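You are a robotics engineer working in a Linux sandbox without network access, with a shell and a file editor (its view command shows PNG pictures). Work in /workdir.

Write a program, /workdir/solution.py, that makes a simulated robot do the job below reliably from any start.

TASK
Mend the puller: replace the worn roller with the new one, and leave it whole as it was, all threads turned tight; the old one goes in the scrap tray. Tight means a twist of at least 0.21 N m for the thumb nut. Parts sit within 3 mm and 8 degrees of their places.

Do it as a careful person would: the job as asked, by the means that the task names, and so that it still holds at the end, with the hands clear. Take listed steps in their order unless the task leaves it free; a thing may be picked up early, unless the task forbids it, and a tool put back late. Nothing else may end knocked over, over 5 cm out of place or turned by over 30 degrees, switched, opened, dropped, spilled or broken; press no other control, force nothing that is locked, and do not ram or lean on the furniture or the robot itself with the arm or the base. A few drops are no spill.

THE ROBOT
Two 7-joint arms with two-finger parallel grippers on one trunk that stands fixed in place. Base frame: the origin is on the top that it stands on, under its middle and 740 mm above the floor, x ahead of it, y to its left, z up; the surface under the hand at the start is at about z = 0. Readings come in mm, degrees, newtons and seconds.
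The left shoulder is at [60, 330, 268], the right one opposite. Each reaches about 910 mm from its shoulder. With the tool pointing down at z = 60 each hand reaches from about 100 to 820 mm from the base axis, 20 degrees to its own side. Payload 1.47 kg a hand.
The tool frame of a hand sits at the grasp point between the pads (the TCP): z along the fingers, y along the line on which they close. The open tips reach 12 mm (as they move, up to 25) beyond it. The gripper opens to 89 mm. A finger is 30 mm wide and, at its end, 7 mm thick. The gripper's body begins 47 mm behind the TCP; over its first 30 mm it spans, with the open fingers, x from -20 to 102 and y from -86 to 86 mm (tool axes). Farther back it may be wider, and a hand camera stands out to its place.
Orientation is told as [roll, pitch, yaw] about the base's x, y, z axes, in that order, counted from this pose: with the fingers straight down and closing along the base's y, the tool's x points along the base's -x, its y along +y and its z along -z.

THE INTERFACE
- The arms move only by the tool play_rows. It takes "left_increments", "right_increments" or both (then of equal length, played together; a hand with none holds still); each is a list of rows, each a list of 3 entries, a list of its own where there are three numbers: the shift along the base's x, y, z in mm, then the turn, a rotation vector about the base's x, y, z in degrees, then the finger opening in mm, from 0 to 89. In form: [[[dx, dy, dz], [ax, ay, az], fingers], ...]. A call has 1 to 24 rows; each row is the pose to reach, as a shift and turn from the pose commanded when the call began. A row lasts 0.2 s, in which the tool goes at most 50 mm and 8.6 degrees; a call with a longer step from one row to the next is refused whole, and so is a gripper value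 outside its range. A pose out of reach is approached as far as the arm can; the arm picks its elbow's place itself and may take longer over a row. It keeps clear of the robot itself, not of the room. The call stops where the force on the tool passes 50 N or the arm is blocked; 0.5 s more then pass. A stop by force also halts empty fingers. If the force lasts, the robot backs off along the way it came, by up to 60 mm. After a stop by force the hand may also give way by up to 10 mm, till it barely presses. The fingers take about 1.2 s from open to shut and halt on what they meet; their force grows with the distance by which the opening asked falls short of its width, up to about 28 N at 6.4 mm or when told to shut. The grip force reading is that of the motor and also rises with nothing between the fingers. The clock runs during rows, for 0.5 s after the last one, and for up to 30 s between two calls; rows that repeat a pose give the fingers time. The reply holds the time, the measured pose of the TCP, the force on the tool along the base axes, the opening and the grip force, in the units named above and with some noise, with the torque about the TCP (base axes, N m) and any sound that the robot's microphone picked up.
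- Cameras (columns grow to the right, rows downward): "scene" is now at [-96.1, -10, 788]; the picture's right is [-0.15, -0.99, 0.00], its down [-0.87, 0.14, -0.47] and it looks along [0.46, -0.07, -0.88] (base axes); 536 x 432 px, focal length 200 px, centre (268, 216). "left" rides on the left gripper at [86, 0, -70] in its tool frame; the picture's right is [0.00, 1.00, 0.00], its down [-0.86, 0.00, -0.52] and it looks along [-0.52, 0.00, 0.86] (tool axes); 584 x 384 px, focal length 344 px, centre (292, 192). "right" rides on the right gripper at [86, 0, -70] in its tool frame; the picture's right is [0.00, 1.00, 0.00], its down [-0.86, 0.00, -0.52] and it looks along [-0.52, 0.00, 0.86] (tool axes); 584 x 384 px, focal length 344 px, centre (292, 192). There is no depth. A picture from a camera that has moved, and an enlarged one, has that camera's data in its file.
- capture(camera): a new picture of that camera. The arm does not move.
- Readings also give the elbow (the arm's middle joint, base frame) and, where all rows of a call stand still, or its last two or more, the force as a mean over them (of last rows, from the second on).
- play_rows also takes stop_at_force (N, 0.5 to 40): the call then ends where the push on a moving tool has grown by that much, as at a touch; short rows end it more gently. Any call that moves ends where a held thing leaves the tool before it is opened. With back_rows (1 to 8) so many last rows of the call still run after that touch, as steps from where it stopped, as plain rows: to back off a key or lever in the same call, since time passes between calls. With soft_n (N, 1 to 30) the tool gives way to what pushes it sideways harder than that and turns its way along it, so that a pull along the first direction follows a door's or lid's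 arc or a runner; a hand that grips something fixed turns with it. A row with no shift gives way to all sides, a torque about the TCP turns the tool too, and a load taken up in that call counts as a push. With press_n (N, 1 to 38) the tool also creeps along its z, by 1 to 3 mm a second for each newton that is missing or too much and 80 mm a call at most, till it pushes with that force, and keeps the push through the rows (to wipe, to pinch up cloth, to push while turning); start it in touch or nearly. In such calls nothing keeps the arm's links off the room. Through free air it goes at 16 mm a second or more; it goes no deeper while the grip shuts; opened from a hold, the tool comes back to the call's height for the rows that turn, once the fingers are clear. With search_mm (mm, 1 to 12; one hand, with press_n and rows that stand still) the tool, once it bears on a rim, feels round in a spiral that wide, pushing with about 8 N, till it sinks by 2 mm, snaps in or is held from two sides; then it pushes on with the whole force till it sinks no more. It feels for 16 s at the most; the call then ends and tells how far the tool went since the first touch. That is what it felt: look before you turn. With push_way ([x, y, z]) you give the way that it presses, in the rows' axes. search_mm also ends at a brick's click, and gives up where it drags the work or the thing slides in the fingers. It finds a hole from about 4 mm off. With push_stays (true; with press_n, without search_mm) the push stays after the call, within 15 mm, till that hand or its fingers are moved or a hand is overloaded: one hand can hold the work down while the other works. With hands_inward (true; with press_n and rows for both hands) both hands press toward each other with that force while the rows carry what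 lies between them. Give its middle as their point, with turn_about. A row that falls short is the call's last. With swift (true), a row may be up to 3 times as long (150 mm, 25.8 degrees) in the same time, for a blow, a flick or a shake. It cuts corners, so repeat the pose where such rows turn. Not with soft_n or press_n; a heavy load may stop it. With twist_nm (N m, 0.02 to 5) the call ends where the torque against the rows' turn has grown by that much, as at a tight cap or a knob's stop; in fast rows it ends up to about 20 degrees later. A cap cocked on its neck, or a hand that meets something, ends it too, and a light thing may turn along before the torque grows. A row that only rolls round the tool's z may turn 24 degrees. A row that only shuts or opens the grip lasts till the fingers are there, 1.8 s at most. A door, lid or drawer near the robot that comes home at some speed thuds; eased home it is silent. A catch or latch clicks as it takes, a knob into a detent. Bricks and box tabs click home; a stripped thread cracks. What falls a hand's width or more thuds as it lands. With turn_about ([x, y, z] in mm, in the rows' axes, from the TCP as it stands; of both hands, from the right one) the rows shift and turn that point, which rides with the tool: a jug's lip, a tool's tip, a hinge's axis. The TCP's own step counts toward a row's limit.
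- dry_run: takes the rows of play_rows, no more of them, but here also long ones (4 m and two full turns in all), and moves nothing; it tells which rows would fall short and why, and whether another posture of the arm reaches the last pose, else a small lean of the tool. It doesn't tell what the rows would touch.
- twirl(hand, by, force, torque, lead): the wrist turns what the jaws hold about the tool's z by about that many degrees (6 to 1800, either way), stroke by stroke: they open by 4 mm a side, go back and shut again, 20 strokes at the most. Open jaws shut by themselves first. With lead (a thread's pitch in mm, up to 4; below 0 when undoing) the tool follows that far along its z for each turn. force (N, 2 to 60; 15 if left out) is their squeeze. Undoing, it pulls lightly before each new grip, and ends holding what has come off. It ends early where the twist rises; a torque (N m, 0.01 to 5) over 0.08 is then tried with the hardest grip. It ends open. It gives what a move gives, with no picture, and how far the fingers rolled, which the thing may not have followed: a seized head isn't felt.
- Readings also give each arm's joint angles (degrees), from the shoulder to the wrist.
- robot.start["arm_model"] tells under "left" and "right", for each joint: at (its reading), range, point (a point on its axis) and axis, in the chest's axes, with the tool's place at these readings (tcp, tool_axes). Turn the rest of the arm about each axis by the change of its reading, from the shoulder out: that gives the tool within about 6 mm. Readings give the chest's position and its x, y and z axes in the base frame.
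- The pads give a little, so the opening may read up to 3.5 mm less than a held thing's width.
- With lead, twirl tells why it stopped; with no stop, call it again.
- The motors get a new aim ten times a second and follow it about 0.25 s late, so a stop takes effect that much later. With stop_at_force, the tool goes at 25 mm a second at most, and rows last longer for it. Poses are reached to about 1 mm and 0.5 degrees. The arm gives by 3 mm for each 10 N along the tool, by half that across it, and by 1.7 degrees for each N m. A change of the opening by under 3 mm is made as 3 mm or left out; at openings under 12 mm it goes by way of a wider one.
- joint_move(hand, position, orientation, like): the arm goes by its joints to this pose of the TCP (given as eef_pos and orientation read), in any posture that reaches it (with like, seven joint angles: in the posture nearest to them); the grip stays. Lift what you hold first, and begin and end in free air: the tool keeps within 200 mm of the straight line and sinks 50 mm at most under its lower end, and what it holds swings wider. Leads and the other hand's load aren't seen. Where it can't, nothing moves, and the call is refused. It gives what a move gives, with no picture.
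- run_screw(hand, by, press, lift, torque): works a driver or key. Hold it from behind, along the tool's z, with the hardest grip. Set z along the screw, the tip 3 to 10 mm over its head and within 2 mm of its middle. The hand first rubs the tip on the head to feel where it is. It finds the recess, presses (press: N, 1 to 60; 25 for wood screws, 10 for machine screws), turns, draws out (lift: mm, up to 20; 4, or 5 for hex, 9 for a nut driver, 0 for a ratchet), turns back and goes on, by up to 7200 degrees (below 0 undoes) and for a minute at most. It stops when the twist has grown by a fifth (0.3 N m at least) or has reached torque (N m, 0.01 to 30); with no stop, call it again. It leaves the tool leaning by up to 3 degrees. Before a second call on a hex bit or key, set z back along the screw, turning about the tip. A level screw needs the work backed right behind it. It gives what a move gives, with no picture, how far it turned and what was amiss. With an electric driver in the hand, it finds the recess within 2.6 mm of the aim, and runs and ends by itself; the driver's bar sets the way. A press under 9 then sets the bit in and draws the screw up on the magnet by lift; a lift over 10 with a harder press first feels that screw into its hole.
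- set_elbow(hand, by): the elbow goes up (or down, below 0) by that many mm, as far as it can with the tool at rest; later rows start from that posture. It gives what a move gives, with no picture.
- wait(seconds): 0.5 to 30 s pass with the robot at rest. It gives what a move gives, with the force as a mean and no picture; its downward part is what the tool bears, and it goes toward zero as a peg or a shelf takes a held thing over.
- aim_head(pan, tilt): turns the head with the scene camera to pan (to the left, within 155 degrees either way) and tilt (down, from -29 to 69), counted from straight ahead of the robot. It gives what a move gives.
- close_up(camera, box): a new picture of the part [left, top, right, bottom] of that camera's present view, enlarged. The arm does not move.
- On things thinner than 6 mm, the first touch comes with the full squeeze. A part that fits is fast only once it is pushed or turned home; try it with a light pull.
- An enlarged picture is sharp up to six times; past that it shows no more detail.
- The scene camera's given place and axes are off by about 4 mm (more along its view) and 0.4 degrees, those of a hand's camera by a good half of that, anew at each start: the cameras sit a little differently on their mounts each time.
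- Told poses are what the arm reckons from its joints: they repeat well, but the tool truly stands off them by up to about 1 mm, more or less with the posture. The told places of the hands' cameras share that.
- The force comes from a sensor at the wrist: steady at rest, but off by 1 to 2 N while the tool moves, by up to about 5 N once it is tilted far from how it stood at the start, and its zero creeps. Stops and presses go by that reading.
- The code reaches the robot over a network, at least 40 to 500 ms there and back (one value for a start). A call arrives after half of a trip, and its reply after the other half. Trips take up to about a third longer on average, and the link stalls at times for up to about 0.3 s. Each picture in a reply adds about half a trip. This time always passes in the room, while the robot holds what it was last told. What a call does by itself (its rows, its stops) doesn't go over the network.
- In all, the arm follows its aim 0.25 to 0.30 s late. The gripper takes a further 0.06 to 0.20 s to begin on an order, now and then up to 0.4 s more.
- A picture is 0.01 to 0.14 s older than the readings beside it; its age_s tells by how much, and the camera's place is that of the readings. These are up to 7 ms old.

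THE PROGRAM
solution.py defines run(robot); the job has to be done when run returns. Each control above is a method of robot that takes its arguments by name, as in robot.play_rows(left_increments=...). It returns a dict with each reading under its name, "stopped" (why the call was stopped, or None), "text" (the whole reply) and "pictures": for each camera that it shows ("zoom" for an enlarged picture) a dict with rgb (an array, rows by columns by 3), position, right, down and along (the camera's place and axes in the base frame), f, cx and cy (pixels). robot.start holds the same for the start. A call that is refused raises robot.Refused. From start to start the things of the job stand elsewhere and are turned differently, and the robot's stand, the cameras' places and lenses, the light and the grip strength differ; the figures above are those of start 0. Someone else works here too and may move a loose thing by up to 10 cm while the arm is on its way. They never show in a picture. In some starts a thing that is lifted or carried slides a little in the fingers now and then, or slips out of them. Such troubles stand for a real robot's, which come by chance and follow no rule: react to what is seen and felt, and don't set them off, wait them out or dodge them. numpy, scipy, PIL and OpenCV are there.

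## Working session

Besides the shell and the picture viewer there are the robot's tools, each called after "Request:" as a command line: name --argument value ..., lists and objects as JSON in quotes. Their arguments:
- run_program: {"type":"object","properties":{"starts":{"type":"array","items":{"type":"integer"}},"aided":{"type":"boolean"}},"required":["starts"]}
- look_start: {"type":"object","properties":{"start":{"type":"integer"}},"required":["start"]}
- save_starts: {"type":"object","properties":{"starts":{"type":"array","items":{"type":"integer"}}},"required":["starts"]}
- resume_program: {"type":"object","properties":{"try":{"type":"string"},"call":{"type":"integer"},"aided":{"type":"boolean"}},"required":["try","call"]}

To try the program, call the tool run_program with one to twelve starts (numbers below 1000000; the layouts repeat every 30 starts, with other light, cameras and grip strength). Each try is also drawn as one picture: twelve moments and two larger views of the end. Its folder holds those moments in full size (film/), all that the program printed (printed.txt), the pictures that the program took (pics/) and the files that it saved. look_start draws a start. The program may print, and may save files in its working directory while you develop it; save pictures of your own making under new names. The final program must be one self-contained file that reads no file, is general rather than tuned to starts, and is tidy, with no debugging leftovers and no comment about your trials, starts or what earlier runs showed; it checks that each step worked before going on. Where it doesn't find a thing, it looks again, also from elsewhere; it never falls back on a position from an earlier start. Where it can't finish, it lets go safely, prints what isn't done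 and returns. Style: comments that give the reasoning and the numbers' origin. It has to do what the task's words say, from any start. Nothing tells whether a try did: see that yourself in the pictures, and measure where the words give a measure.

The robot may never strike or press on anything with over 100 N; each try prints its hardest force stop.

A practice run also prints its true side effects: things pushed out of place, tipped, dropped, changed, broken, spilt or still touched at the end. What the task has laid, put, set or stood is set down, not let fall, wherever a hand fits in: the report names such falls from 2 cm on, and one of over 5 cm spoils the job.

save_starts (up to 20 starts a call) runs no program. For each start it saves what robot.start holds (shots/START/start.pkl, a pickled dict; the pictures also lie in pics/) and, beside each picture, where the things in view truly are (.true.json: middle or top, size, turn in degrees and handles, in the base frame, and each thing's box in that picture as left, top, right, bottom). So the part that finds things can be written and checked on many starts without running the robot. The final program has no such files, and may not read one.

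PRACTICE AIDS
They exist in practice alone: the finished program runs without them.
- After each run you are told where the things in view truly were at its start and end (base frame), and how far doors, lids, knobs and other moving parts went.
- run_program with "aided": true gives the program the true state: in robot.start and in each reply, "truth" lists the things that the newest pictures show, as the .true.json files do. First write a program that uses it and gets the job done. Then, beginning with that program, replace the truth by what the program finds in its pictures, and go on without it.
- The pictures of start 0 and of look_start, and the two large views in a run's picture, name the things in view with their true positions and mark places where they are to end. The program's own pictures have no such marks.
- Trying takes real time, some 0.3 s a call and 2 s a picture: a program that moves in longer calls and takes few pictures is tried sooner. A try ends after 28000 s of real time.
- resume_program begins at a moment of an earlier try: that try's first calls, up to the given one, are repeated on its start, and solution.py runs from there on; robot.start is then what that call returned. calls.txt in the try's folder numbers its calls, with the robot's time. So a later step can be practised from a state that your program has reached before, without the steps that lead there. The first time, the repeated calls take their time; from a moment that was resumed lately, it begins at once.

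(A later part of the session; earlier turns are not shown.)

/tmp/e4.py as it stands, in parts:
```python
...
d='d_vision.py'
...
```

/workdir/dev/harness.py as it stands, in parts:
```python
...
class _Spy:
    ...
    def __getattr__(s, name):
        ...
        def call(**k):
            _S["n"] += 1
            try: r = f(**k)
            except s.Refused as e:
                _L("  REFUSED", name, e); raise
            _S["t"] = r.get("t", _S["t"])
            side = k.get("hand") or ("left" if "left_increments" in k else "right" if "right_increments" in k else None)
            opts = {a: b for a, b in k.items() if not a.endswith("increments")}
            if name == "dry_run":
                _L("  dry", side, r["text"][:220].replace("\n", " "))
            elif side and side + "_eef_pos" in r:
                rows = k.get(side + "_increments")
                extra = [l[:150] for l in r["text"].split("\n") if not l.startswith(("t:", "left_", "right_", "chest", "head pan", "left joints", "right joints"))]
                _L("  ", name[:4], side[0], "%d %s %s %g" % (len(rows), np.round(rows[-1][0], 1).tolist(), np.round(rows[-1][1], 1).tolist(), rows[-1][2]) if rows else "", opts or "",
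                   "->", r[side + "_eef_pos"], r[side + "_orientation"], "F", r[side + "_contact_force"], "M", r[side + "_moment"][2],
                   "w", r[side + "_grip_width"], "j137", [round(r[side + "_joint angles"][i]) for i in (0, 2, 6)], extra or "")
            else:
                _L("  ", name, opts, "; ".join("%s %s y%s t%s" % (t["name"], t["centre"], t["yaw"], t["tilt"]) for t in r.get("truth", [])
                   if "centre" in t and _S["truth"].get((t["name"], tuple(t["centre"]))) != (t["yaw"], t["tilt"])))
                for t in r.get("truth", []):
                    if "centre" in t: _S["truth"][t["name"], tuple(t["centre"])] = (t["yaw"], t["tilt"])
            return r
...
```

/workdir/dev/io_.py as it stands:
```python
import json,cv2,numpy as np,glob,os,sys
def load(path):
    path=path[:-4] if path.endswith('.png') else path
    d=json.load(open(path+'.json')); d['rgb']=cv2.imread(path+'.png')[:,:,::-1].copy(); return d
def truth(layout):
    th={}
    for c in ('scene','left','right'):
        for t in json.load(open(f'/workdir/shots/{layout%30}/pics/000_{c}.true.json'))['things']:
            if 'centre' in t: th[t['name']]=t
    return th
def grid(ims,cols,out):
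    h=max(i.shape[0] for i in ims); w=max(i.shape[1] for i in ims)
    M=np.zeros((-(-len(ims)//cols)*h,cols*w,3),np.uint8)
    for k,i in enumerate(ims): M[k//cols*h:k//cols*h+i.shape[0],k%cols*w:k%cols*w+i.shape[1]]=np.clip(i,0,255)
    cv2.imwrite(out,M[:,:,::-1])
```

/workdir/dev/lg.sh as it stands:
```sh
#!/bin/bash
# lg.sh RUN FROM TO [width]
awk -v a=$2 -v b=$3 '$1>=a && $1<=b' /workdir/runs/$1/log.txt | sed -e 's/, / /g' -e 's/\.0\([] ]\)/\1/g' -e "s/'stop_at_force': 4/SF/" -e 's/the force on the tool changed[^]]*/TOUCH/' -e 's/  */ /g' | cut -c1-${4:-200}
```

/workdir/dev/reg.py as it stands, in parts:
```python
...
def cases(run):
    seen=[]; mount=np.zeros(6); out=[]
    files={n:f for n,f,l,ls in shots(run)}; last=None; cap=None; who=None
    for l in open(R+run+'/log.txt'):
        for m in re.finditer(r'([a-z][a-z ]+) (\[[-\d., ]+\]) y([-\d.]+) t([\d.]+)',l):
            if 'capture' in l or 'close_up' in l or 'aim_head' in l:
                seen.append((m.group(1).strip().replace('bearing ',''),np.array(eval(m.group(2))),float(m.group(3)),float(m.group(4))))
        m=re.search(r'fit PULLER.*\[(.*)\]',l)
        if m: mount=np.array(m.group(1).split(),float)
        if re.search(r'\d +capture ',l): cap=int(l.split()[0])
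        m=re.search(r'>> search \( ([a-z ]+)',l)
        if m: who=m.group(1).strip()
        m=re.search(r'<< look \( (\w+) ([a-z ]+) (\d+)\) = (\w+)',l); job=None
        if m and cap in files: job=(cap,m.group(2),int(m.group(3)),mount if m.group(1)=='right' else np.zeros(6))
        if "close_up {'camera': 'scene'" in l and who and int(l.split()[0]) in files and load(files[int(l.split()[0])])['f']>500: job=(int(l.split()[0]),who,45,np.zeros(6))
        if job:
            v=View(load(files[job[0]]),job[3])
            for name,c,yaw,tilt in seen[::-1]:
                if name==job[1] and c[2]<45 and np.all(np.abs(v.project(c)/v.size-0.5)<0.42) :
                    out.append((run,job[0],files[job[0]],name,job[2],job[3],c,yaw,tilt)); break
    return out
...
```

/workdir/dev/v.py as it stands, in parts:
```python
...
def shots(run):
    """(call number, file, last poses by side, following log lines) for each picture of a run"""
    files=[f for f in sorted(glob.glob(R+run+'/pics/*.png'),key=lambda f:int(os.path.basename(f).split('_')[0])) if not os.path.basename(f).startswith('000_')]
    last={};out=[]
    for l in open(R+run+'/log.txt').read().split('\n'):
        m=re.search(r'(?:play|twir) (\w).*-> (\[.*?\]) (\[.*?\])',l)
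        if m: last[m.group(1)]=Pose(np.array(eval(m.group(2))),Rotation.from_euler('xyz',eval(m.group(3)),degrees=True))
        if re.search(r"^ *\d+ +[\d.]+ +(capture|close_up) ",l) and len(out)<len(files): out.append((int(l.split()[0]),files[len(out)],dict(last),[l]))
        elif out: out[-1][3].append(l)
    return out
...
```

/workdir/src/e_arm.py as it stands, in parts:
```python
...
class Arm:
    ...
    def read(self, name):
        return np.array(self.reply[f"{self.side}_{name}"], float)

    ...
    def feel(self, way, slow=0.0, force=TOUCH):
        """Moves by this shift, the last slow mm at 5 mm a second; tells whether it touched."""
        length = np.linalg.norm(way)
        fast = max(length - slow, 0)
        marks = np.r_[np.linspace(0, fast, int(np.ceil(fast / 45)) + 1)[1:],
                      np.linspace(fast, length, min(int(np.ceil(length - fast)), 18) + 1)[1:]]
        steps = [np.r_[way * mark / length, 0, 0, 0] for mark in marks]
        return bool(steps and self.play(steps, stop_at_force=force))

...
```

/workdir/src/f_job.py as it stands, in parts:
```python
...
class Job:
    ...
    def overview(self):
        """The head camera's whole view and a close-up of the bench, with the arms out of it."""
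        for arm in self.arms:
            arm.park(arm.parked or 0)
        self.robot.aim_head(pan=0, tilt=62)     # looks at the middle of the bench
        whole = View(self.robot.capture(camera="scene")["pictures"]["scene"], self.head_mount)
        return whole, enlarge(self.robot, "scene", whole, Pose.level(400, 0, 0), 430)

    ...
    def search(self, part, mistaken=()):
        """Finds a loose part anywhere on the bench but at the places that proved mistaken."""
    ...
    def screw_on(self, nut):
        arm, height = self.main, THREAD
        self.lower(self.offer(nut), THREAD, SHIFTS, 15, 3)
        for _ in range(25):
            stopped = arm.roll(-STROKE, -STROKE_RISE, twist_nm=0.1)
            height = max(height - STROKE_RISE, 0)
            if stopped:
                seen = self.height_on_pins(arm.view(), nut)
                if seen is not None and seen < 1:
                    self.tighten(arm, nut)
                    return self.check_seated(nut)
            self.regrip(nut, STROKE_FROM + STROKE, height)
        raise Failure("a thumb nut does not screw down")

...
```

Request:
run_program --starts '[6,11,13,14,19,20,23,24,26,28]' --aided true

```text
start 6: the program ran to its end; ended at 2262 s after 1444 calls; force stops 0; side effects: none; picture: runs/022_start6/film.png
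truly, at the start (base frame, mm): knurled roller middle [230.0, -13.0, 52.0], turned -90.0 degrees; new roller middle [346.0, 89.0, 30.0], turned -91.0 degrees; bearing bridge middle [230.0, 10.0, 89.0], turned -90.0 degrees; thumb nut middle [230.0, 82.0, 102.0], turned -90.0 degrees; thumb nut middle [230.0, -62.0, 102.0], turned -90.0 degrees; worn roller middle [230.0, 33.0, 52.0], turned -90.0 degrees; scrap tray top [260.0, -260.0, 4.0], turned -94.0 degrees; film puller leaflet middle [555.0, -30.0, 133.0], turned -90.0 degrees; scrap tray middle [260.0, -260.0, 20.0], turned -94.0 degrees
truly, at the end (base frame, mm): knurled roller middle [230.0, -13.0, 52.0], turned -90.0 degrees; new roller middle [230.0, 33.0, 52.0], turned -28.0 degrees; bearing bridge middle [230.0, 11.0, 89.0], turned 90.0 degrees; thumb nut middle [230.0, 82.0, 102.0], turned -23.0 degrees; thumb nut middle [230.0, -62.0, 102.0], turned -96.0 degrees; worn roller middle [261.0, -263.0, 26.0], turned -1.0 degrees; scrap tray top [262.0, -259.0, 4.0], turned -92.0 degrees
The puller is mended.
t=2262 calls=1444

start 11: the program ran to its end; ended at 1392 s after 803 calls; force stops 0; side effects: none; picture: runs/022_start11/film.png
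truly, at the start (base frame, mm): knurled roller middle [230.0, 37.0, 52.0], turned -90.0 degrees; new roller middle [276.0, 317.0, 30.0], turned -110.0 degrees; bearing bridge middle [230.0, 60.0, 89.0], turned -90.0 degrees; thumb nut middle [230.0, 132.0, 102.0], turned -90.0 degrees; thumb nut middle [230.0, -12.0, 102.0], turned -90.0 degrees; worn roller middle [230.0, 83.0, 52.0], turned -90.0 degrees; scrap tray top [260.0, -210.0, 4.0], turned -94.0 degrees; film puller leaflet middle [524.0, 141.0, 133.0], turned -80.0 degrees; scrap tray middle [260.0, -210.0, 20.0], turned -94.0 degrees
truly, at the end (base frame, mm): knurled roller middle [230.0, 37.0, 52.0], turned -90.0 degrees; new roller middle [230.0, 83.0, 52.0], turned -90.0 degrees; bearing bridge middle [230.0, 60.0, 89.0], turned 90.0 degrees; thumb nut middle [230.0, 132.0, 102.0], turned 17.0 degrees; thumb nut middle [449.0, -48.0, 14.0], turned 144.0 degrees; worn roller middle [258.0, -205.0, 34.0], turned -94.0 degrees
Stopped, as the thumb nut cannot be picked up. Not done: screw the second nut tight
t=1392 calls=803

start 13: the program ran to its end; ended at 1040 s after 588 calls; force stops 0; side effects: puller nut was dropped, not set down; puller nut was dropped, not set down; puller bridge was dropped, not set down; picture: runs/022_start13/film.png
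truly, at the start (base frame, mm): knurled roller middle [330.0, -63.0, 52.0], turned -90.0 degrees; new roller middle [380.0, 119.0, 30.0], turned 108.0 degrees; bearing bridge middle [330.0, -40.0, 89.0], turned -90.0 degrees; thumb nut middle [330.0, 32.0, 102.0], turned -90.0 degrees; thumb nut middle [330.0, -112.0, 102.0], turned -90.0 degrees; worn roller middle [330.0, -17.0, 52.0], turned -90.0 degrees; scrap tray top [360.0, -310.0, 4.0], turned -94.0 degrees; scrap tray middle [360.0, -310.0, 20.0], turned -94.0 degrees; film puller leaflet middle [620.0, -5.0, 133.0], turned -81.0 degrees
truly, at the end (base frame, mm): knurled roller middle [330.0, -63.0, 52.0], turned -90.0 degrees; new roller middle [330.0, -17.0, 52.0], turned 151.0 degrees; bearing bridge middle [331.0, -40.0, 89.0], turned 90.0 degrees; thumb nut middle [330.0, 32.0, 102.0], turned -7.0 degrees; thumb nut middle [330.0, -112.0, 102.0], turned -63.0 degrees; worn roller middle [359.0, -307.0, 34.0], turned -94.0 degrees; scrap tray top [360.0, -310.0, 4.0], turned -94.0 degrees; hinge rod middle [249.0, 989.0, 19.0], turned -90.0 degrees; hinge rod middle [283.0, 989.0, 19.0], turned -90.0 degrees; rod rest middle [300.0, 995.0, 10.0], turned -90.0 degrees
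The puller is mended.
t=1040 calls=588

start 14: the program ran to its end; ended at 836 s after 439 calls; force stops 0; side effects: none; picture: runs/022_start14/film.png
truly, at the start (base frame, mm): knurled roller middle [280.0, -13.0, 52.0], turned -90.0 degrees; new roller middle [142.0, 114.0, 30.0], turned -132.0 degrees; bearing bridge middle [280.0, 10.0, 89.0], turned -90.0 degrees; thumb nut middle [280.0, 82.0, 102.0], turned -90.0 degrees; thumb nut middle [280.0, -62.0, 102.0], turned -90.0 degrees; worn roller middle [280.0, 33.0, 52.0], turned -90.0 degrees; scrap tray top [310.0, -260.0, 4.0], turned -94.0 degrees; film puller leaflet middle [598.0, -72.0, 133.0], turned -91.0 degrees; scrap tray middle [310.0, -260.0, 20.0], turned -94.0 degrees
truly, at the end (base frame, mm): knurled roller middle [280.0, -13.0, 52.0], turned -90.0 degrees; new roller middle [280.0, 33.0, 52.0], turned -151.0 degrees; bearing bridge middle [280.0, 10.0, 89.0], turned -90.0 degrees; thumb nut middle [280.0, 82.0, 102.0], turned 91.0 degrees; thumb nut middle [280.0, -62.0, 102.0], turned -8.0 degrees; worn roller middle [307.0, -258.0, 34.0], turned -94.0 degrees; scrap tray top [310.0, -260.0, 4.0], turned -94.0 degrees; rod rest middle [250.0, 1045.0, 10.0], turned -90.0 degrees
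The puller is mended.
t=836 calls=439

start 19: the program ran to its end; ended at 2056 s after 1281 calls; force stops 0; side effects: none; picture: runs/022_start19/film.png
truly, at the start (base frame, mm): knurled roller middle [280.0, 37.0, 52.0], turned -90.0 degrees; new roller middle [160.0, 118.0, 30.0], turned 18.0 degrees; bearing bridge middle [280.0, 60.0, 89.0], turned -90.0 degrees; thumb nut middle [280.0, 132.0, 102.0], turned -90.0 degrees; thumb nut middle [280.0, -12.0, 102.0], turned -90.0 degrees; worn roller middle [280.0, 83.0, 52.0], turned -90.0 degrees; scrap tray top [310.0, -210.0, 4.0], turned -94.0 degrees; film puller leaflet middle [548.0, 19.0, 133.0], turned -73.0 degrees; scrap tray middle [310.0, -210.0, 20.0], turned -94.0 degrees
truly, at the end (base frame, mm): knurled roller middle [280.0, 37.0, 52.0], turned -90.0 degrees; new roller middle [280.0, 82.0, 52.0], turned 30.0 degrees; bearing bridge middle [280.0, 61.0, 89.0], turned -90.0 degrees; thumb nut middle [280.0, 132.0, 102.0], turned 12.0 degrees; worn roller middle [307.0, -219.0, 26.0], turned -1.0 degrees; scrap tray top [301.0, -215.0, 4.0], turned -89.0 degrees
Stopped, as the thumb nut cannot be picked up. Not done: screw the second nut tight
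t=2056 calls=1281

start 20: the program ran to its end; ended at 870 s after 438 calls; force stops 0; side effects: none; picture: runs/022_start20/film.png
truly, at the start (base frame, mm): knurled roller middle [330.0, 37.0, 52.0], turned -90.0 degrees; new roller middle [180.0, 148.0, 30.0], turned 28.0 degrees; bearing bridge middle [330.0, 60.0, 89.0], turned -90.0 degrees; thumb nut middle [330.0, 132.0, 102.0], turned -90.0 degrees; thumb nut middle [330.0, -12.0, 102.0], turned -90.0 degrees; worn roller middle [330.0, 83.0, 52.0], turned -90.0 degrees; scrap tray top [360.0, -210.0, 4.0], turned -94.0 degrees; scrap tray middle [360.0, -210.0, 20.0], turned -94.0 degrees; film puller leaflet middle [627.0, 38.0, 133.0], turned -83.0 degrees
truly, at the end (base frame, mm): knurled roller middle [330.0, 37.0, 52.0], turned -90.0 degrees; new roller middle [330.0, 83.0, 52.0], turned 31.0 degrees; bearing bridge middle [331.0, 60.0, 89.0], turned 90.0 degrees; thumb nut middle [330.0, 132.0, 102.0], turned 59.0 degrees; thumb nut middle [330.0, -12.0, 102.0], turned -10.0 degrees; worn roller middle [360.0, -209.0, 34.0], turned -94.0 degrees; scrap tray top [360.0, -210.0, 4.0], turned -94.0 degrees
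The puller is mended.
t=870 calls=438

start 23: the program ran to its end; ended at 715 s after 375 calls; force stops 0; side effects: none; picture: runs/022_start23/film.png
truly, at the start (base frame, mm): knurled roller middle [330.0, 37.0, 52.0], turned -90.0 degrees; new roller middle [325.0, 265.0, 30.0], turned -120.0 degrees; bearing bridge middle [330.0, 60.0, 89.0], turned -90.0 degrees; thumb nut middle [330.0, 132.0, 102.0], turned -90.0 degrees; thumb nut middle [330.0, -12.0, 102.0], turned -90.0 degrees; worn roller middle [330.0, 83.0, 52.0], turned -90.0 degrees; scrap tray top [360.0, -210.0, 4.0], turned -94.0 degrees; scrap tray middle [360.0, -210.0, 20.0], turned -94.0 degrees; film puller leaflet middle [633.0, -10.0, 133.0], turned -93.0 degrees
truly, at the end (base frame, mm): knurled roller middle [330.0, 37.0, 52.0], turned -90.0 degrees; new roller middle [330.0, 83.0, 52.0], turned -90.0 degrees; bearing bridge middle [330.0, 61.0, 89.0], turned -90.0 degrees; thumb nut middle [330.0, 132.0, 102.0], turned 71.0 degrees; thumb nut middle [330.0, -12.0, 102.0], turned -108.0 degrees; worn roller middle [354.0, -207.0, 34.0], turned -94.0 degrees; scrap tray top [360.0, -210.0, 4.0], turned -94.0 degrees
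The puller is mended.
t=715 calls=375

start 24: the program ran to its end; ended at 1987 s after 1276 calls; force stops 0; side effects: none; picture: runs/022_start24/film.png
truly, at the start (base frame, mm): knurled roller middle [280.0, -63.0, 52.0], turned -90.0 degrees; new roller middle [234.0, 140.0, 30.0], turned 26.0 degrees; bearing bridge middle [280.0, -40.0, 89.0], turned -90.0 degrees; thumb nut middle [280.0, 32.0, 102.0], turned -90.0 degrees; thumb nut middle [280.0, -112.0, 102.0], turned -90.0 degrees; worn roller middle [280.0, -17.0, 52.0], turned -90.0 degrees; scrap tray top [310.0, -310.0, 4.0], turned -94.0 degrees; film puller leaflet middle [541.0, 11.0, 133.0], turned -86.0 degrees; scrap tray middle [310.0, -310.0, 20.0], turned -94.0 degrees
truly, at the end (base frame, mm): knurled roller middle [280.0, -63.0, 52.0], turned -90.0 degrees; new roller middle [234.0, 140.0, 30.0], turned 26.0 degrees; bearing bridge middle [299.0, 222.0, 5.0], turned -78.0 degrees; thumb nut middle [174.0, -77.0, 8.0], turned 74.0 degrees; thumb nut middle [180.0, 60.0, 14.0], turned 109.0 degrees; worn roller middle [105.0, -243.0, 22.0], turned -138.0 degrees; scrap tray top [308.0, -315.0, 4.0], turned -92.0 degrees
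Stopped, as the worn roller is not to be found. Not done: put the worn roller in the tray; fit the new roller; fit the bridge; screw the first nut tight; screw the second nut tight
t=1986 calls=1276

start 26: the program ran to its end; ended at 952 s after 570 calls; force stops 0; side effects: roller worn was dropped, not set down; puller nut was dropped, not set down; roller new was dropped, not set down; puller nut was dropped, not set down; picture: runs/022_start26/film.png
truly, at the start (base frame, mm): knurled roller middle [330.0, 37.0, 52.0], turned -90.0 degrees; new roller middle [237.0, 207.0, 30.0], turned -43.0 degrees; bearing bridge middle [330.0, 60.0, 89.0], turned -90.0 degrees; thumb nut middle [330.0, 132.0, 102.0], turned -90.0 degrees; thumb nut middle [330.0, -12.0, 102.0], turned -90.0 degrees; worn roller middle [330.0, 83.0, 52.0], turned -90.0 degrees; scrap tray top [360.0, -210.0, 4.0], turned -94.0 degrees; scrap tray middle [360.0, -210.0, 20.0], turned -94.0 degrees; film puller leaflet middle [629.0, -65.0, 133.0], turned -88.0 degrees
truly, at the end (base frame, mm): knurled roller middle [330.0, 37.0, 52.0], turned -90.0 degrees; new roller middle [330.0, 83.0, 52.0], turned -32.0 degrees; bearing bridge middle [330.0, 60.0, 89.0], turned -90.0 degrees; thumb nut middle [263.0, 235.0, 8.0], turned -115.0 degrees; thumb nut middle [264.0, 26.0, 8.0], turned -30.0 degrees; worn roller middle [359.0, -176.0, 34.0], turned -94.0 degrees; scrap tray top [360.0, -210.0, 4.0], turned -94.0 degrees
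Stopped, as the right arm does not reach [ 210. -744.  330.]. Not done: screw the first nut tight; screw the second nut tight
The hands are not clear: the right arm does not reach [ 210. -744.  330.]
t=952 calls=570

start 28: the program ran to its end; ended at 1150 s after 715 calls; force stops 0; side effects: puller nut was dropped, not set down; roller new was dropped, not set down; puller bridge was dropped, not set down; picture: runs/022_start28/film.png
truly, at the start (base frame, mm): knurled roller middle [280.0, -13.0, 52.0], turned -90.0 degrees; new roller middle [345.0, 281.0, 30.0], turned -57.0 degrees; bearing bridge middle [280.0, 10.0, 89.0], turned -90.0 degrees; thumb nut middle [280.0, 82.0, 102.0], turned -90.0 degrees; thumb nut middle [280.0, -62.0, 102.0], turned -90.0 degrees; worn roller middle [280.0, 33.0, 52.0], turned -90.0 degrees; scrap tray top [310.0, -260.0, 4.0], turned -94.0 degrees; film puller leaflet middle [551.0, -45.0, 133.0], turned -73.0 degrees; scrap tray middle [310.0, -260.0, 20.0], turned -94.0 degrees
truly, at the end (base frame, mm): 
Stopped, as the thumb nut cannot be picked up. Not done: screw the first nut tight; screw the second nut tight
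t=1150 calls=715
```

```bash
cd /workdir; cat > dev/ev.py <<'EOF'
import sys,re
# ev.py RUN [FROM TO]: the main events, one short line each
run=sys.argv[1]; a,b=(int(sys.argv[2]),int(sys.argv[3])) if sys.argv[2:] else (0,1e9); last=None; out=[]
for l in open(f'/workdir/runs/{run}/log.txt'):
    if not re.match(r' *\d+ ',l): print(l.rstrip()); continue
    n=int(l.split()[0]); t=' '.join(l.split()[2:])
    if not a<=n<=b: continue
    if t.startswith('!!'):
        k=(n,' '.join(t.split()[2:]))
        if k!=last: out.append('%d %s'%(n,t))
        last=k
    elif t.startswith('<< best_grasp'): out.append('%d G%s'%(n,t.split('=')[-1]))
    elif t.startswith('<< look') and 'False' in t: out.append('%d blind%s'%(n,t.split()[-3][:-1]))
    elif t.startswith(('>> search','>> put_down','>> find_heap','<< pick','>> lift_off','>> lower','>> tighten')): out.append('%d %s'%(n,t.split()[1]))
    elif t.startswith(('<< find_heap','<< found')): out.append('%d %s %s'%(n,t.split()[1],t.split('=')[-1]))
    elif t.startswith(('capture','close_up','aim_head')) and n>40:
        for m in re.finditer(r'([a-z]+ [a-z]+) \[([-\d., ]+)\] y([-\d.]+) t([\d.]+)',t):
            if m.group(1).split()[-1] in('nut','roller','bridge','tray','leaflet') and 'knurled' not in m.group(1): out.append('%d {%s %s y%d t%d}'%(n,m.group(1).replace('thumb ','').replace('bearing ','').replace(' roller',''),m.group(2).replace('.0','').replace(',',''),float(m.group(3)),float(m.group(4))))
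    elif re.search(r'(stopped|blocked)',t) and 'play' in t and 'left the tool' not in t and 'stop_at_force' not in t and 'twist_nm' not in t: out.append('%d STOP'%n)
print(' | '.join(out))
EOF
python dev/ev.py 022_start11 380 900 | cut -c1-3500
```

```text
381 {nut 338 34 14 y-165 t90} | 387 pick | 387 put_down | 395 G (right 330 0) | 398 {nut 339 39 8 y-96 t0} | 404 pick | 406 !! INJECT thumb nut <230.17 -11.64 149.00 y-3.1 t0.0> | 407 !! go Dropped (thumb nut) | 411 {nut 449 -48 14 y144 t150} | 411 {puller leaflet 525 141 133 y-80 t0} | 411 search | 420 G (right 0 -30) | 424 search | 441 G (right 0 -15) | 447 G (right 180 0) | 449 blind130 | 449 search | 466 G (right 0 0) | 469 search | 479 search | 492 G (right 0 -15) | 503 G (left 0 -15) | 507 blind130 | 507 search | 526 G (right 0 -15) | 532 G (right 180 0) | 534 blind130 | 534 search | 551 G (right 0 -15) | 557 G (right 180 0) | 559 blind130 | 559 search | 576 G (right 0 -15) | 582 G (right 180 0) | 584 blind130 | 584 search | 601 G (right 0 0) | 611 !! best_grasp Refused (it found no way there; nothing moved) | 624 search | 631 G (right 0 -30) | 634 search | 651 G (right 0 -15) | 657 G (right 180 0) | 660 G (right 330 -30) | 664 G (right 270 0) | 669 G (right 0 -15) | 672 blind130 | 672 search | 689 G (right 0 -15) | 695 G (right 180 0) | 697 blind130 | 697 search | 714 G (right 0 -15) | 718 G (right 180 15) | 720 search | 737 G (right 0 -15) | 748 G (left 0 -15) | 751 blind130 | 751 search | 770 G (right 0 -15) | 776 G (right 180 0) | 778 blind130 | 778 search | 795 G (right 0 0) | 798 !! pick Failure (the thumb nut cannot be picked up)
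```

```bash
cd /workdir; dev/lg.sh 022_start11 411 470 175 | grep -v " land " | awk '!/ fit / || $NF>"q0.69"' | grep -v "sink\|dry right every" | head -70; python - <<'EOF'
exec(open('/workdir/dev/v.py').read())
print([n for n,f,l,ls in shots('022_start11') if 410<n<470])
EOF
```

```text
 411 803.2 capture {'camera': 'right'} thumb nut [449 -48 14] y144 t150; film puller leaflet [525 141 133] y-80 t0
 411 803.2 >> search ( thumb nut)
 412 805.3 play r 5 [0 -0 150] [-0 -0 -0] 64 -> [231.1 -12.2 329.9] [0.1 -0.2 -89.9] F [0.3 0.2 0.2] M -0.01 w 63.7 j137 [-17 51 -64] 
 413 810.8 play r 24 [86.2 -473.9 -0] [0 -0 -112.8] 64 -> [316.8 -486 329.8] [-0.3 -0.1 157.1] F [0.7 -0.2 -0.1] M -0.01 w 63.7 j137 [-69 26 -27] 
 414 814.2 play r 10 [-106.1 -258 0] [-0 -0 -47] 64 -> [211.3 -743.6 330.6] [-0.1 -0.1 110] F [0 0 0.4] M -0.01 w 63.7 j137 [-89 18 -2] 
 415 816.3 join r {'hand': 'right' 'position': [210.38886306329425 -743.4647531457997 329.99999999999994] 'orientation': [0 0 109.99999999999999] 'like': [-70 0 0 100 0 80 0]}
 416 817.4 aim_head {'pan': 0 'tilt': 62} 
 417 817.4 capture {'camera': 'scene'} 
 418 817.4 close_up {'camera': 'scene' 'box': [120 103 413 339]} 
 419 817.4 close_up {'camera': 'scene' 'box': [235 150 324 222]} 
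 419 817.4 fit NUT <446.01 -45.91 16.00 y4.1 t0.0> q0.79 
 419 817.4 fit UPSIDE <447.03 -45.87 16.00 y-2.1 t0.0> q0.87 
 419 817.4 >> screw_on ( thumb nut)
 419 817.4 >> offer ( thumb nut)
 419 817.4 >> fetch ( thumb nut)
 419 817.4 >> pick ( thumb nut)
 420 817.4 << best_grasp ( thumb nut ()) = (right 0 -30)
 420 817.4 >> approach ( thumb nut right 0 -30)
 421 824.2 play r 24 [144.2 469.4 -105.9] [-9.7 30.7 172.1] 64 -> [354.9 -274 223.9] [0 -21.5 -75.1] F [0.5 -0.3 0] M -0.04 w 63.7 j137 [-9 31 -88] 
 422 827.6 play r 10 [-1.1 231.6 -44.1] [-5.9 -7.4 72.8] 64 -> [353.9 -42.9 180] [0 -29.9 -2.1] F [-0.2 -0.2 -0.1] M -0.01 w 63.7 j137 [9 44 -113] 
 423 829.6 play r 1 [0 0 0] [0 0 0] 50.4 -> [353.9 -43 180] [0 -29.9 -2] F [0.4 -0.1 0] M -0.02 w 50.4 j137 [9 44 -113] 
 424 829.6 capture {'camera': 'right'} 
 424 829.6 fit NUT <452.27 -47.86 16.00 y-1.1 t0.0> q0.83 
 424 829.6 fit UPSIDE <450.17 -47.93 16.00 y-0.2 t0.0> q0.70 
 424 829.6 << look ( right thumb nut 130) = True
 424 829.6 << approach ( thumb nut right 0 -30) = False
 424 829.6 >> search ( thumb nut ([452.27 -47.86 16. ]))
 425 832.3 play r 5 [0 -0 150] [-0 -0 0] 50.4 -> [353.6 -43.3 329.8] [0 -29.8 -1.9] F [0.8 -0.2 -0.1] M -0.03 w 50.4 j137 [17 32 -128] 
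 426 837.8 play r 24 [-52.2 -465.3 -0] [32.2 0.2 -172.1] 50.4 -> [301.2 -507.8 330.4] [0.1 -8.8 -177.2] F [0.4 0.2 0.6] M 0.01 w 50.4 j137 [-45 10 -40] 
 427 840.4 play r 10 [-91.1 -235.6 0] [-5.2 -7.9 -72.8] 50.4 -> [209.6 -743.7 330] [-0.1 -0.2 110.1] F [0.3 0.1 0.1] M -0.01 w 50.4 j137 [-65 -5 0] 
 428 841.3 join r {'hand': 'right' 'position': [210.38886306329425 -743.4647531457997 329.99999999999994] 'orientation': [0 0 109.99999999999999] 'like': [-70 0 0 100 0 80 0]}
 429 842.5 aim_head {'pan': 0 'tilt': 62} 
 430 842.5 capture {'camera': 'scene'} 
 431 842.5 close_up {'camera': 'scene' 'box': [120 103 413 339]} 
 432 842.5 close_up {'camera': 'scene' 'box': [235 150 324 222]} 
 432 842.5 fit NUT <446.63 -45.94 16.00 y-1.8 t0.0> q0.70 
 432 842.5 fit UPSIDE <446.93 -45.89 16.00 y0 t0.0> q0.82 
 433 842.5 close_up {'camera': 'scene' 'box': [178 191 267 263]} 
 434 842.5 close_up {'camera': 'scene' 'box': [284 196 374 268]} 
 435 842.5 close_up {'camera': 'scene' 'box': [283 178 373 250]} 
 436 842.5 close_up {'camera': 'scene' 'box': [285 215 375 287]} 
 437 842.5 close_up {'camera': 'scene' 'box': [308 197 397 269]} 
 438 842.5 close_up {'camera': 'scene' 'box': [306 179 395 251]} 
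 439 842.5 close_up {'camera': 'scene' 'box': [310 217 399 289]} 
 440 842.5 close_up {'camera': 'scene' 'box': [260 194 349 266]} 
 440 842.5 fit EDGE <310.22 -144.10 30.40 y73 t0.0> q0.72 
 441 842.5 << best_grasp ( thumb nut ()) = (right 0 -15)
 441 842.5 >> approach ( thumb nut right 0 -15)
 442 854.4 play r 24 [111.7 510.3 -133.3] [13.5 0.8 -32.8] 50.4 -> [322 -232.6 196.6] [-0.1 -13.1 77.1] F [0.3 -0.3 0.4] M 0.01 w 50.4 j137 [-39 41 77] 
 443 855.7 play r 3 [-24 49.4 -16.7] [1.6 -0.4 -4.1] 50.4 -> [298 -183.8 180.1] [0 -14.8 73] F [0.4 -0.1 0.5] M 0.01 w 50.4 j137 [-31 46 88] 
 444 855.7 capture {'camera': 'right'} 
 444 855.7 fit EDGE <318.16 -207.91 30.40 y-8.4 t0.0> q0.73 
 444 855.7 << look ( right thumb nut 130) = True
 444 855.7 << approach ( thumb nut right 0 -15) = False
 445 855.7 dry right right hand would fall short: row 14 15 16 17 18 19 20 21 (row 14: the arm would meet the robot's body; short by 5 mm and 194 degrees; another posture of t
 446 855.7 dry right right hand would fall short: row 14 (row 14: the arm would meet the robot's body; short by 5 mm and 275 degrees; another posture of the arm reaches the la
 447 855.7 << best_grasp ( thumb nut ()) = (right 180 0)
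 447 855.7 >> approach ( thumb nut right 180 0)
 448 860.5 play r 14 [20.1 -24.1 -0] [-14.3 -9 97.9] 50.4 -> [317.8 -208 179.9] [-0.1 -0.3 171.5] F [0.3 0.3 0.6] M -0.01 w 50.4 j137 [-21 42 6] 
 449 860.5 capture {'camera': 'right'} 
 449 860.5 fit EDGE <263.31 -280.01 30.40 y-91.9 t0.0> q0.70 
 449 860.5 << look ( right thumb nut 130) = False
 449 860.5 >> search ( thumb nut ([452.27 -47.86 16. ] [ 318.16 -207.91 30.4 ]))
 450 863.3 play r 5 [0 0 150] [0 0 -0] 50.4 -> [317.8 -208.3 330.3] [-0.1 -0.2 171.4] F [0.3 0.1 0.3] M -0.01 w 50.4 j137 [-24 31 7] 
 451 868.9 play r 24 [-88 -507.7 -0] [-0.1 -0.1 -59.1] 50.4 -> [229.9 -715.7 329.6] [-0.2 -0.1 112.6] F [0.2 0.1 0.2] M -0.01 w 50.4 j137 [-61 -5 2] 
 452 869.8 play r 1 [-19.7 -27.8 0] [-0 -0 -2.5] 50.4 -> [210.8 -743.6 330.3] [-0.2 0 110] F [0.1 -0.3 0.3] M -0.02 w 50.4 j137 [-62 -7 1] 
 453 870.8 join r {'hand': 'right' 'position': [210.38886306329425 -743.4647531457997 329.99999999999994] 'orientation': [0 0 109.99999999999999] 'like': [-70 0 0 100 0 80 0]}
 454 871.9 aim_head {'pan': 0 'tilt': 62} 
 455 871.9 capture {'camera': 'scene'} 
 456 871.9 close_up {'camera': 'scene' 'box': [120 103 413 339]} 
[411, 417, 418, 419, 424, 430, 431, 432, 433, 434, 435, 436, 437, 438, 439, 440, 444, 449, 455, 456, 457, 458, 459, 460, 461, 462, 463, 464, 465, 469]
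```

```bash
cd /workdir; for s in 19 24; do echo "== $s"; python dev/ev.py 022_start$s | sed -E 's/( \| [0-9]+ (G \([^)]*\)|blind130|search)){6,}/ | ...loop.../g' | cut -c1-3300; done
```

```text
== 19
13 search | 17 search | 32 lift_off | 79 put_down | 84 lift_off | 129 put_down | 131 !! INJECT thumb nut <294.24 39.26 149.00 y-24.3 t0.0> | 132 !! go Dropped (thumb nut) | 136 {nut 361 -80 8 y-81 t0} | 136 {nut 286 6 102 y-5 t0} | 136 search | 145 lift_off | 152 put_down | 154 !! INJECT bridge <202.09 -13.48 149.00 y-79.8 t0.0> | 155 !! go Dropped (bridge) | 159 {bridge 192 11 5 y-100 t180} | 159 {nut 55 -25 10 y-31 t14} | 159 search | 164 {nut 55 -25 8 y-31 t0} | 167 lift_off | 175 !! INJECT worn roller <307.63 -193.93 179.99 y-94.0 t0.0> | 176 !! go Dropped (worn roller) | 179 {worn 351 -181 40 y-105 t48} | 179 {scrap tray 321 -210 20 y-98 t0} | ...loop... | 219 find_heap | 228 find_heap  (Heapred <360.48 -182.72 85.55 y150.8 t0.0>) | 229 G (right 30 0) | 232 blind130 | 235 blind20 | 238 pick | 238 put_down | 249 G (right 270 0) | 253 {worn 293 205 22 y66 t90} | 254 G (right 270 0) | 263 pick | 265 !! INJECT worn roller <338.97 -47.54 179.99 y-103.5 t0.0> | 266 !! go Dropped (worn roller) | 269 {nut 360 -80 8 y-82 t0} | 269 {worn 389 -108 22 y-15 t90} | 269 {puller leaflet 562 23 133 y-71 t0} | 269 search | 279 G (right 90 0) | 292 G (right 180 0) | 295 {scrap tray 322 -209 20 y-98 t0} | 301 pick | 304 {nut 360 -81 8 y-84 t0} | 304 {worn 306 -208 163 y-5 t90} | 306 {worn 321 -212 163 y-11 t90} | 313 {worn 319 -212 26 y-10 t90} | 314 G (right 240 0) | 325 pick | 329 {new 279 83 136 y29 t0} | 330 lower | 332 lower | 343 {new 280 82 52 y30 t0} | 344 G (right 180 0) | 353 pick | 357 {bridge 280 60 127 y-89 t180} | 357 lower | 364 G (right 0 0) | 373 pick | 378 lower | 449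 {bridge 280 61 89 y-90 t180} | 449 {nut 280 132 102 y12 t0} | 449 tighten | ...loop... | 662 blind20 | 672 G (left 0 -30) | 676 {worn 305 -217 26 y-2 t90} | 676 {scrap tray 304 -214 20 y-91 t0} | 676 blind130 | 676 search | 693 !! pick Failure (the thumb nut cannot be picked up) | ...loop... | 796 find_heap | 801 search | 817 find_heap | 826 G (right 0 -30) | 828 blind130 | 828 search | 844 find_heap | 853 G (right 0 -30) | 855 blind130 | 855 search | 871 find_heap | 883 G (right 180 -15) | 886 G (right 0 -30) | 888 blind130 | 888 search | 905 find_heap | 918 G (right 180 -15) | 921 G (right 0 -15) | 923 blind130 | 923 search | 939 find_heap | 951 G (right 180 -15) | 954 G (right 0 0) | 956 blind130 | 956 search | 972 find_heap | 981 G (right 0 -30) | 983 blind130 | 983 search | 998 !! pick Failure (the thumb nut cannot be picked up) | ...loop... | 1091 {worn 307 -219 26 y-1 t90} | 1091 {scrap tray 301 -215 20 y-89 t0} | ...loop... | 1148 find_heap | 1153 search | 1169 find_heap | 1183 find_heap | 1201 G (right 180 0) | 1204 G (right 0 0) | 1206 blind130 | 1206 search | 1222 find_heap | 1236 find_heap | 1250 G (right 0 -30) | 1252 blind130 | 1252 search | 1269 find_heap | 1277 !! pick Failure (the thumb nut cannot be picked up)
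== 24
13 search | 17 search | 32 lift_off | 79 put_down | 81 !! INJECT thumb nut <207.93 52.14 149.00 y-78.3 t0.0> | 82 !! go Dropped (thumb nut) | 86 {nut 174 -77 8 y74 t180} | 86 search | 95 lift_off | 142 put_down | 144 !! INJECT thumb nut <192.14 44.27 149.00 y-99.9 t0.0> | 145 !! go Dropped (thumb nut) | 149 {nut 101 6 14 y-113 t90} | 149 search | 168 find_heap | 176 find_heap  (Heapbrass <99.62 7.37 30.99 y64.7 t0.0>) | ...loop... | 222 find_heap | 230 find_heap  (Heapbrass <99.49 7.69 30.50 y64.7 t0.0>) | ...loop... | 265 find_heap | 273 find_heap  (Heapbrass <99.44 7.63 31.17 y64.6 t0.0>) | 274 G (right 120 0) | 277 blind130 | 281 G (right 180 0) | 285 blind130 | 285 search | 304 find_heap | 312 find_heap  (Heapbrass <99.69 7.21 30.18 y67.6 t0.0>) | 313 G (right 120 -15) | 317 G (right 180 0) | 326 pick | 326 put_down | 333 lift_off | 341 put_down | 346 lift_off | 356 !! INJECT worn roller <303.53 -108.31 179.89 y-91.3 t0.3> | 357 !! go Dropped (worn roller) | 360 {bridge 299 222 5 y-78 t0} | 360 {nut 180 60 14 y109 t90} | 360 {worn 359 -112 22 y47 t90} | 360 search | 370 G (right 0 0) | 379 pick | 381 !! INJECT worn roller <335.13 -236.90 180.04 y-151.4 t0.1> | 382 !! go Dropped (worn roller) | 385 {worn 105 -243 22 y-138 t90} | 385 {scrap tray 308 -315 20 y-92 t0} | 385 search | 404 search | 410 find_heap | 429 find_heap | 444 search | 453 find_heap | 470 find_heap | 487 find_heap | 504 find_heap | 521 find_heap | 538 find_heap | 555 find_heap | 583 find_heap | 599 find_heap | 615 find_heap | 635 find_heap | 639 find_heap | 643 find_heap | 651 find_heap | 667 find_heap | 683 find_heap | 702 find_heap | 706 find_heap | 710 find_heap | 710 !! search Failure (the worn roller is not to be found) | 713 search | 729 search | 735 find_heap | 754 find_heap | 771 find_heap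 | 788 find_heap | 805 find_heap | 822 find_heap | 839 find_heap | 867 find_heap | 883 find_heap | 899 find_heap | 919 find_heap | 923 find_heap | 927 find_heap | 935 find_heap | 951 find_heap | 967 find_heap | 986 find_heap | 990 find_heap | 994 find_heap | 994 !! search Failure (the worn roller is not to be found) | 1008 search | 1014 find_heap | 1033 find_heap | 1050 find_heap | 1067 find_heap | 1084 find_heap | 1101 find_heap | 1118 find_heap | 1146 find_heap | 1162 find_heap | 1178 find_heap | 1198 find_heap | 1202 find_heap | 1206 find_heap | 1214 find_heap | 1230 find_heap | 1246 find_heap | 1265 find_heap | 1269 find_heap | 1273 find_heap | 1273 !! search Failure (the worn roller is not to be found)
```

```bash
cd /workdir; dev/lg.sh 022_start24 385 412 150 | grep -v " land " | awk '!/ fit / || $NF>"q0.6"' | grep -v "sink\|dry right every\|play\|join" | head -50; python - <<'EOF'
exec(open('/workdir/dev/v.py').read())
print([n for n,f,l,ls in shots('022_start24') if 384<n<412])
print([n for n,f,l,ls in shots('022_start19') if 135<n<170 or 455<n<490])
EOF
```

```text
 385 773.4 capture {'camera': 'right'} worn roller [105 -243 22] y-138 t90; scrap tray [308 -315 20] y-92 t0
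 385 773.4 >> search ( worn roller)
 390 789.2 aim_head {'pan': 0 'tilt': 62} 
 391 789.2 capture {'camera': 'scene'} 
 392 789.2 close_up {'camera': 'scene' 'box': [117 98 417 340]} 
 393 789.2 close_up {'camera': 'scene' 'box': [176 196 266 268]} 
 393 789.2 fit ROLLER <233.87 140.73 60.00 y25.3 t0.0> q0.99 
 393 789.2 fit LYING <225.91 146.71 44.00 y106.7 t0.0> q0.63 
 394 789.2 close_up {'camera': 'scene' 'box': [304 242 393 314]} 
 394 789.2 fit LYING <102.96 -243.01 44.00 y131.7 t0.0> q0.92 
 394 789.2 >> scrap ( worn roller)
 394 789.2 >> fetch ( worn roller)
 394 789.2 >> pick ( worn roller)
 395 789.2 dry right right hand would fall short: row 12 13 14 15 16 17 18 19 20 (row 12: the arm would meet the robot's body; short by 20 mm and 4 de
 396 789.2 dry right right hand would fall short: row 19 (row 19: the arm would meet the robot's body; short by 36 mm and 0 degrees; no clear posture 
 397 789.2 dry right right hand would fall short: row 19 (row 19: the arm would meet the robot's body; short by 43 mm and 0 degrees; no clear posture 
 400 801.1 dry left left hand would fall short: row 18 19 20 (row 18: the arm would meet the other arm; short by 41 mm and 1 degrees; no clear posture
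 401 801.1 dry left left hand would fall short: row 19 (row 19: the arm would meet the robot's body; short by 27 mm and 0 degrees; no clear posture re
 402 801.1 dry left left hand would fall short: row 18 (row 18: the arm would meet the robot's body; short by 14 mm and 0 degrees; no clear posture re
 403 801.1 dry left left hand would fall short: row 17 (row 17: the arm would meet the robot's body; short by 8 mm and 0 degrees; no clear posture rea
 404 801.1 dry left left hand would fall short: row 18 (row 18: the arm would meet the other arm; short by 42 mm and 0 degrees; no clear posture reach
 404 801.1 >> search ( worn roller ([ 102.96 -243.01 44. ]))
 405 805.1 aim_head {'pan': 0 'tilt': 62} 
 406 805.1 capture {'camera': 'scene'} 
 407 805.1 close_up {'camera': 'scene' 'box': [117 98 417 340]} 
 408 805.1 close_up {'camera': 'scene' 'box': [176 196 266 268]} 
 408 805.1 fit ROLLER <233.86 140.73 60.00 y25.7 t0.0> q0.98 
 409 805.1 close_up {'camera': 'scene' 'box': [304 242 393 314]} 
 409 805.1 fit LYING <102.93 -242.99 44.00 y131.6 t0.0> q0.90 
 409 805.1 fit LYING <79.15 -229.34 44.00 y44.1 t0.0> q0.66 
 410 805.1 close_up {'camera': 'scene' 'box': [313 232 402 304]} 
 410 805.1 fit LYING <102.94 -242.98 44.00 y131.7 t0.0> q0.89 
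 410 805.1 fit LYING <79.22 -229.49 44.00 y44 t0.0> q0.70 
 410 805.1 >> find_heap ( worn roller view (<233.76 140.71 60.00 y0 t0.0> <90.92 -229.83 60.00 y0 t0.0> <119.32 -260.41 60.00 y0 t0.0>))
[385, 391, 392, 393, 394, 406, 407, 408, 409, 410]
[136, 142, 143, 144, 145, 159, 165, 166, 167, 458, 461, 467, 468, 469, 470, 473, 478, 479, 480, 481, 482, 483, 484, 485, 486, 487]
```

```bash
cd /workdir; for s in 26 28 6; do echo "== $s"; python dev/ev.py 022_start$s | sed -E 's/( \| [0-9]+ (G \([^)]*\)|blind130|search|find_heap)){8,}/ | ...loop.../g; s/ \| [0-9]+ (lift_off|put_down|pick|lower|!! go Dropped \([a-z ]*\))//g' | cut -c1-3000; done
```

```text
== 26
14 search | 18 search | 132 !! INJECT thumb nut <234.85 34.50 149.00 y-58.1 t0.0> | 137 {nut 421 180 8 y-102 t0} | 137 {nut 264 26 8 y-30 t0} | 137 search | 166 !! INJECT worn roller <359.26 -199.12 180.00 y-93.8 t0.0> | 170 {bridge 160 59 5 y-104 t0} | 170 {worn 359 -176 34 y-94 t0} | 170 search | 180 G (right 240 0) | 184 blind130 | 184 search | 193 find_heap | 202 find_heap  (Heapred <360.66 -172.13 90.26 y153.1 t0.0>) | 203 G (right 60 0) | 208 G (right 120 0) | 211 blind130 | 211 search | 220 find_heap | 229 find_heap  (Heapred <360.60 -172.13 90.40 y153.6 t0.0>) | 230 G (right 60 0) | 235 G (right 120 0) | 238 blind130 | 238 search | 247 find_heap | 256 find_heap  (Heapred <360.93 -172.17 90.78 y150.3 t0.0>) | 257 G (right 60 0) | 262 G (right 120 0) | 265 blind130 | 265 search | 274 find_heap | 283 find_heap  (Heapred <360.66 -172.59 90.66 y153.1 t0.0>) | 284 G (right 60 0) | 289 G (right 120 0) | 292 blind130 | 292 search | 301 find_heap | 310 find_heap  (Heapred <360.43 -172.27 90.74 y155.2 t0.0>) | 311 G (right 60 0) | 316 G (right 120 0) | 319 blind130 | 319 search | 328 find_heap | 337 find_heap  (Heapred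 <360.45 -172.34 90.31 y153.9 t0.0>) | 338 G (right 60 0) | 343 G (right 120 0) | 346 blind130 | 346 search | 355 find_heap | 364 find_heap  (Heapred <360.40 -172.42 90.73 y155.7 t0.0>) | 365 G (right 60 0) | 370 G (right 120 0) | 373 blind130 | 373 search | 382 find_heap | 391 find_heap  (Heapred <360.47 -172.37 89.68 y151.3 t0.0>) | 392 G (right 60 0) | 397 G (right 120 0) | 400 blind130 | 400 search | 409 find_heap | 418 find_heap  (Heapred <360.18 -172.50 92.08 y156.1 t0.0>) | 419 G (right 30 0) | 423 !! pick Failure (the worn roller cannot be picked up) | 424 G (right 240 0) | 431 {new 179 215 30 y-45 t0} | 431 blind20 | 439 G (right 180 0) | 442 {new 178 215 30 y-45 t0} | 444 G (right 180 0) | 456 !! INJECT new roller <306.58 104.89 174.98 y-102.3 t0.0> | 461 {new 144 168 22 y-114 t90} | 461 {bridge 160 59 5 y-105 t0} | 461 search | 470 G (right 0 -30) | 486 G (right 0 0) | 488 {new 220 -60 30 y-39 t0} | 490 G (right 0 0) | 504 {new 330 83 136 y-32 t0} | 514 {new 330 83 52 y-32 t0} | 515 G (right 0 0) | 528 {bridge 330 59 127 y-90 t0} | 545 G (right 0 15) | 557 !! INJECT thumb nut <429.09 125.71 151.92 y-144.4 t15.0> | 562 {nut 263 235 8 y-115 t0} | 562 search | 565 !! go Failure (the right arm does not reach [ 210. -744. 330.]) | 568 !! go Failure (the right arm does not reach [ 210. -744. 330.]) | 569 !! go Failure (the right arm does not reach [ 210. -744. 330.]) | 570 !! go Failure (the right arm does not reach [ 210. -744. 330.])
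== 28
14 search | 18 search | 82 !! INJECT thumb nut <210.51 -43.85 149.00 y-69.9 t0.0> | 87 {nut 143 -68 14 y-160 t90} | 87 search | 144 !! INJECT thumb nut <287.30 161.78 149.00 y-99.4 t0.0> | 149 {nut 365 147 8 y-106 t0} | 149 search | 166 !! INJECT bridge <220.55 65.08 149.00 y-99.7 t0.0> | 171 {bridge 175 54 5 y-70 t180} | 171 search | 188 {worn 310 -259 156 y-95 t0} | 195 {worn 310 -259 34 y-95 t0} | 196 G (right 240 0) | 209 !! INJECT new roller <314.80 136.00 174.99 y-100.9 t0.0> | 214 {new 316 173 30 y-36 t0} | 214 search | 223 G (right 240 0) | 239 {new 280 33 136 y-31 t0} | 247 {new 280 33 68 y-34 t0} | 255 {new 280 32 52 y-29 t0} | 256 G (right 180 0) | 269 {bridge 279 11 127 y-90 t180} | ...loop...  (Heapbrass <143.73 -66.80 29.96 y-161.4 t0.0>) | ...loop...  (Heapbrass <143.89 -66.56 29.32 y-160.3 t0.0>) | ...loop...  (Heapbrass <143.71 -66.85 29.27 y-161.5 t0.0>) | 465 !! pick Failure (the thumb nut cannot be picked up) | ...loop... | 551 !! pick Failure (the thumb nut cannot be picked up) | ...loop...  (Heapbrass <143.71 -66.97 30.02 y-160.7 t0.0>) | ...loop... | 711 !! pick Failure (the thumb nut cannot be picked up)
== 6
14 search | 18 search | 132 !! INJECT thumb nut <148.62 50.19 149.00 y-94.5 t0.0> | 137 {nut 280 180 8 y-91 t0} | 137 {nut 167 26 8 y-61 t0} | 137 search | 166 !! INJECT worn roller <264.54 -72.69 179.96 y-91.1 t0.0> | 170 {bridge 342 -61 5 y-101 t0} | 170 {worn 296 -68 28 y-121 t103} | 170 search | 180 find_heap | 190 find_heap  (Heapred <296.55 -66.46 64.00 y167.0 t0.0>) | 193 G (right 0 -30) | 198 G (right 0 0) | 204 blind20 | 210 {worn 258 -260 173 y-25 t104} | 215 {worn 259 -265 26 y-3 t90} | 216 G (right 180 0) | 230 {new 230 33 135 y-27 t0} | 240 {new 230 33 52 y-28 t0} | 241 G (right 0 0) | 252 !! INJECT bridge <229.77 10.45 149.00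 y-90.0 t0.0> | 257 search | 266 G (right 0 0) | 280 {bridge 229 10 127 y90 t180} | 286 {bridge 230 11 89 y90 t180} | 287 G (right 0 0) | 298 !! INJECT thumb nut <257.49 137.67 149.03 y-62.7 t0.1> | 303 {nut 293 162 8 y-69 t180} | 303 search | 314 G (right 240 -15) | 356 !! sink Dropped (thumb nut) | 360 {nut 283 12 14 y-116 t90} | 360 {worn 261 -263 26 y-1 t90} | 360 {scrap tray 262 -259 20 y-92 t0} | ...loop... | 609 blind20 | 616 G (right 0 30) | 618 {bridge 230 10 89 y90 t180} | ...loop... | 745 !! pick Failure (the thumb nut cannot be picked up) | ...loop... | 944 blind20 | 950 G (right 180 -30) | 957 G (right 0 -30) | 974 G (left 0 -30) | 999 G (right 210 0) | 1004 G (right 210 0) | 1021 G (right 0 -30) | 1025 G (right 30 -30) | 1041 G (right 0 -30) | 1063 G (right 0 0) | 1076 search | 1085 G (right 300 0) | 1089 blind130 | 1089 search | 1108 find_heap | 1118 find_heap  (Heapbrass <366.16 83.94 26.03 y90.6 t0.0>) | 1119 G (right 120 15) | 1123 G (right 270 0) | 1126 blind130 | 1126 search | 1145 find_heap | 1155 find_heap  (Heapbrass <366.69 83.72 25.20 y92.3 t0.0>) | 1156 G (right 120 15) | 1160 G (right 270 0) | 1163 blind130 | 1163 search | 1181 find_heap | 1191 find_heap  (Heapbrass <366.50 83.62 25.28 y86.6 t0.0>) | 1192 G (right 120 15) | 1196 G (right 240 0) | 1199 blind130 | 1199 search | 1218 find_heap | 1228 find_heap  (Heapbrass <366.70 83.35 25.04 y82.1 t0.0>) | 1229 G (right 120 15) | 1232 blind130 | 1236 G (right 270 0) | 1243 blind20 | 1256 G (right 0 0) | 1275 G (right 0 0) | 1329 {nut 230 82 102 y-20 t0} | 1329 tighten | 1338 {nut 230 82 102 y-23 t0} | 1339 G (right 0 15) | 1341 blind130 | 1341 search | 1360 find_heap | 1370 find_heap  (Heapbrass <166.25 26.52 27.99 y70.5 t0.0>) | 1371 G (right 300 15) | 1375 G (right 300 0) | 1388 {nut 230 -62 130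 y-74 t0} | 1430 {nut 230 -62 102 y-96 t0} | 1430 tighten
```

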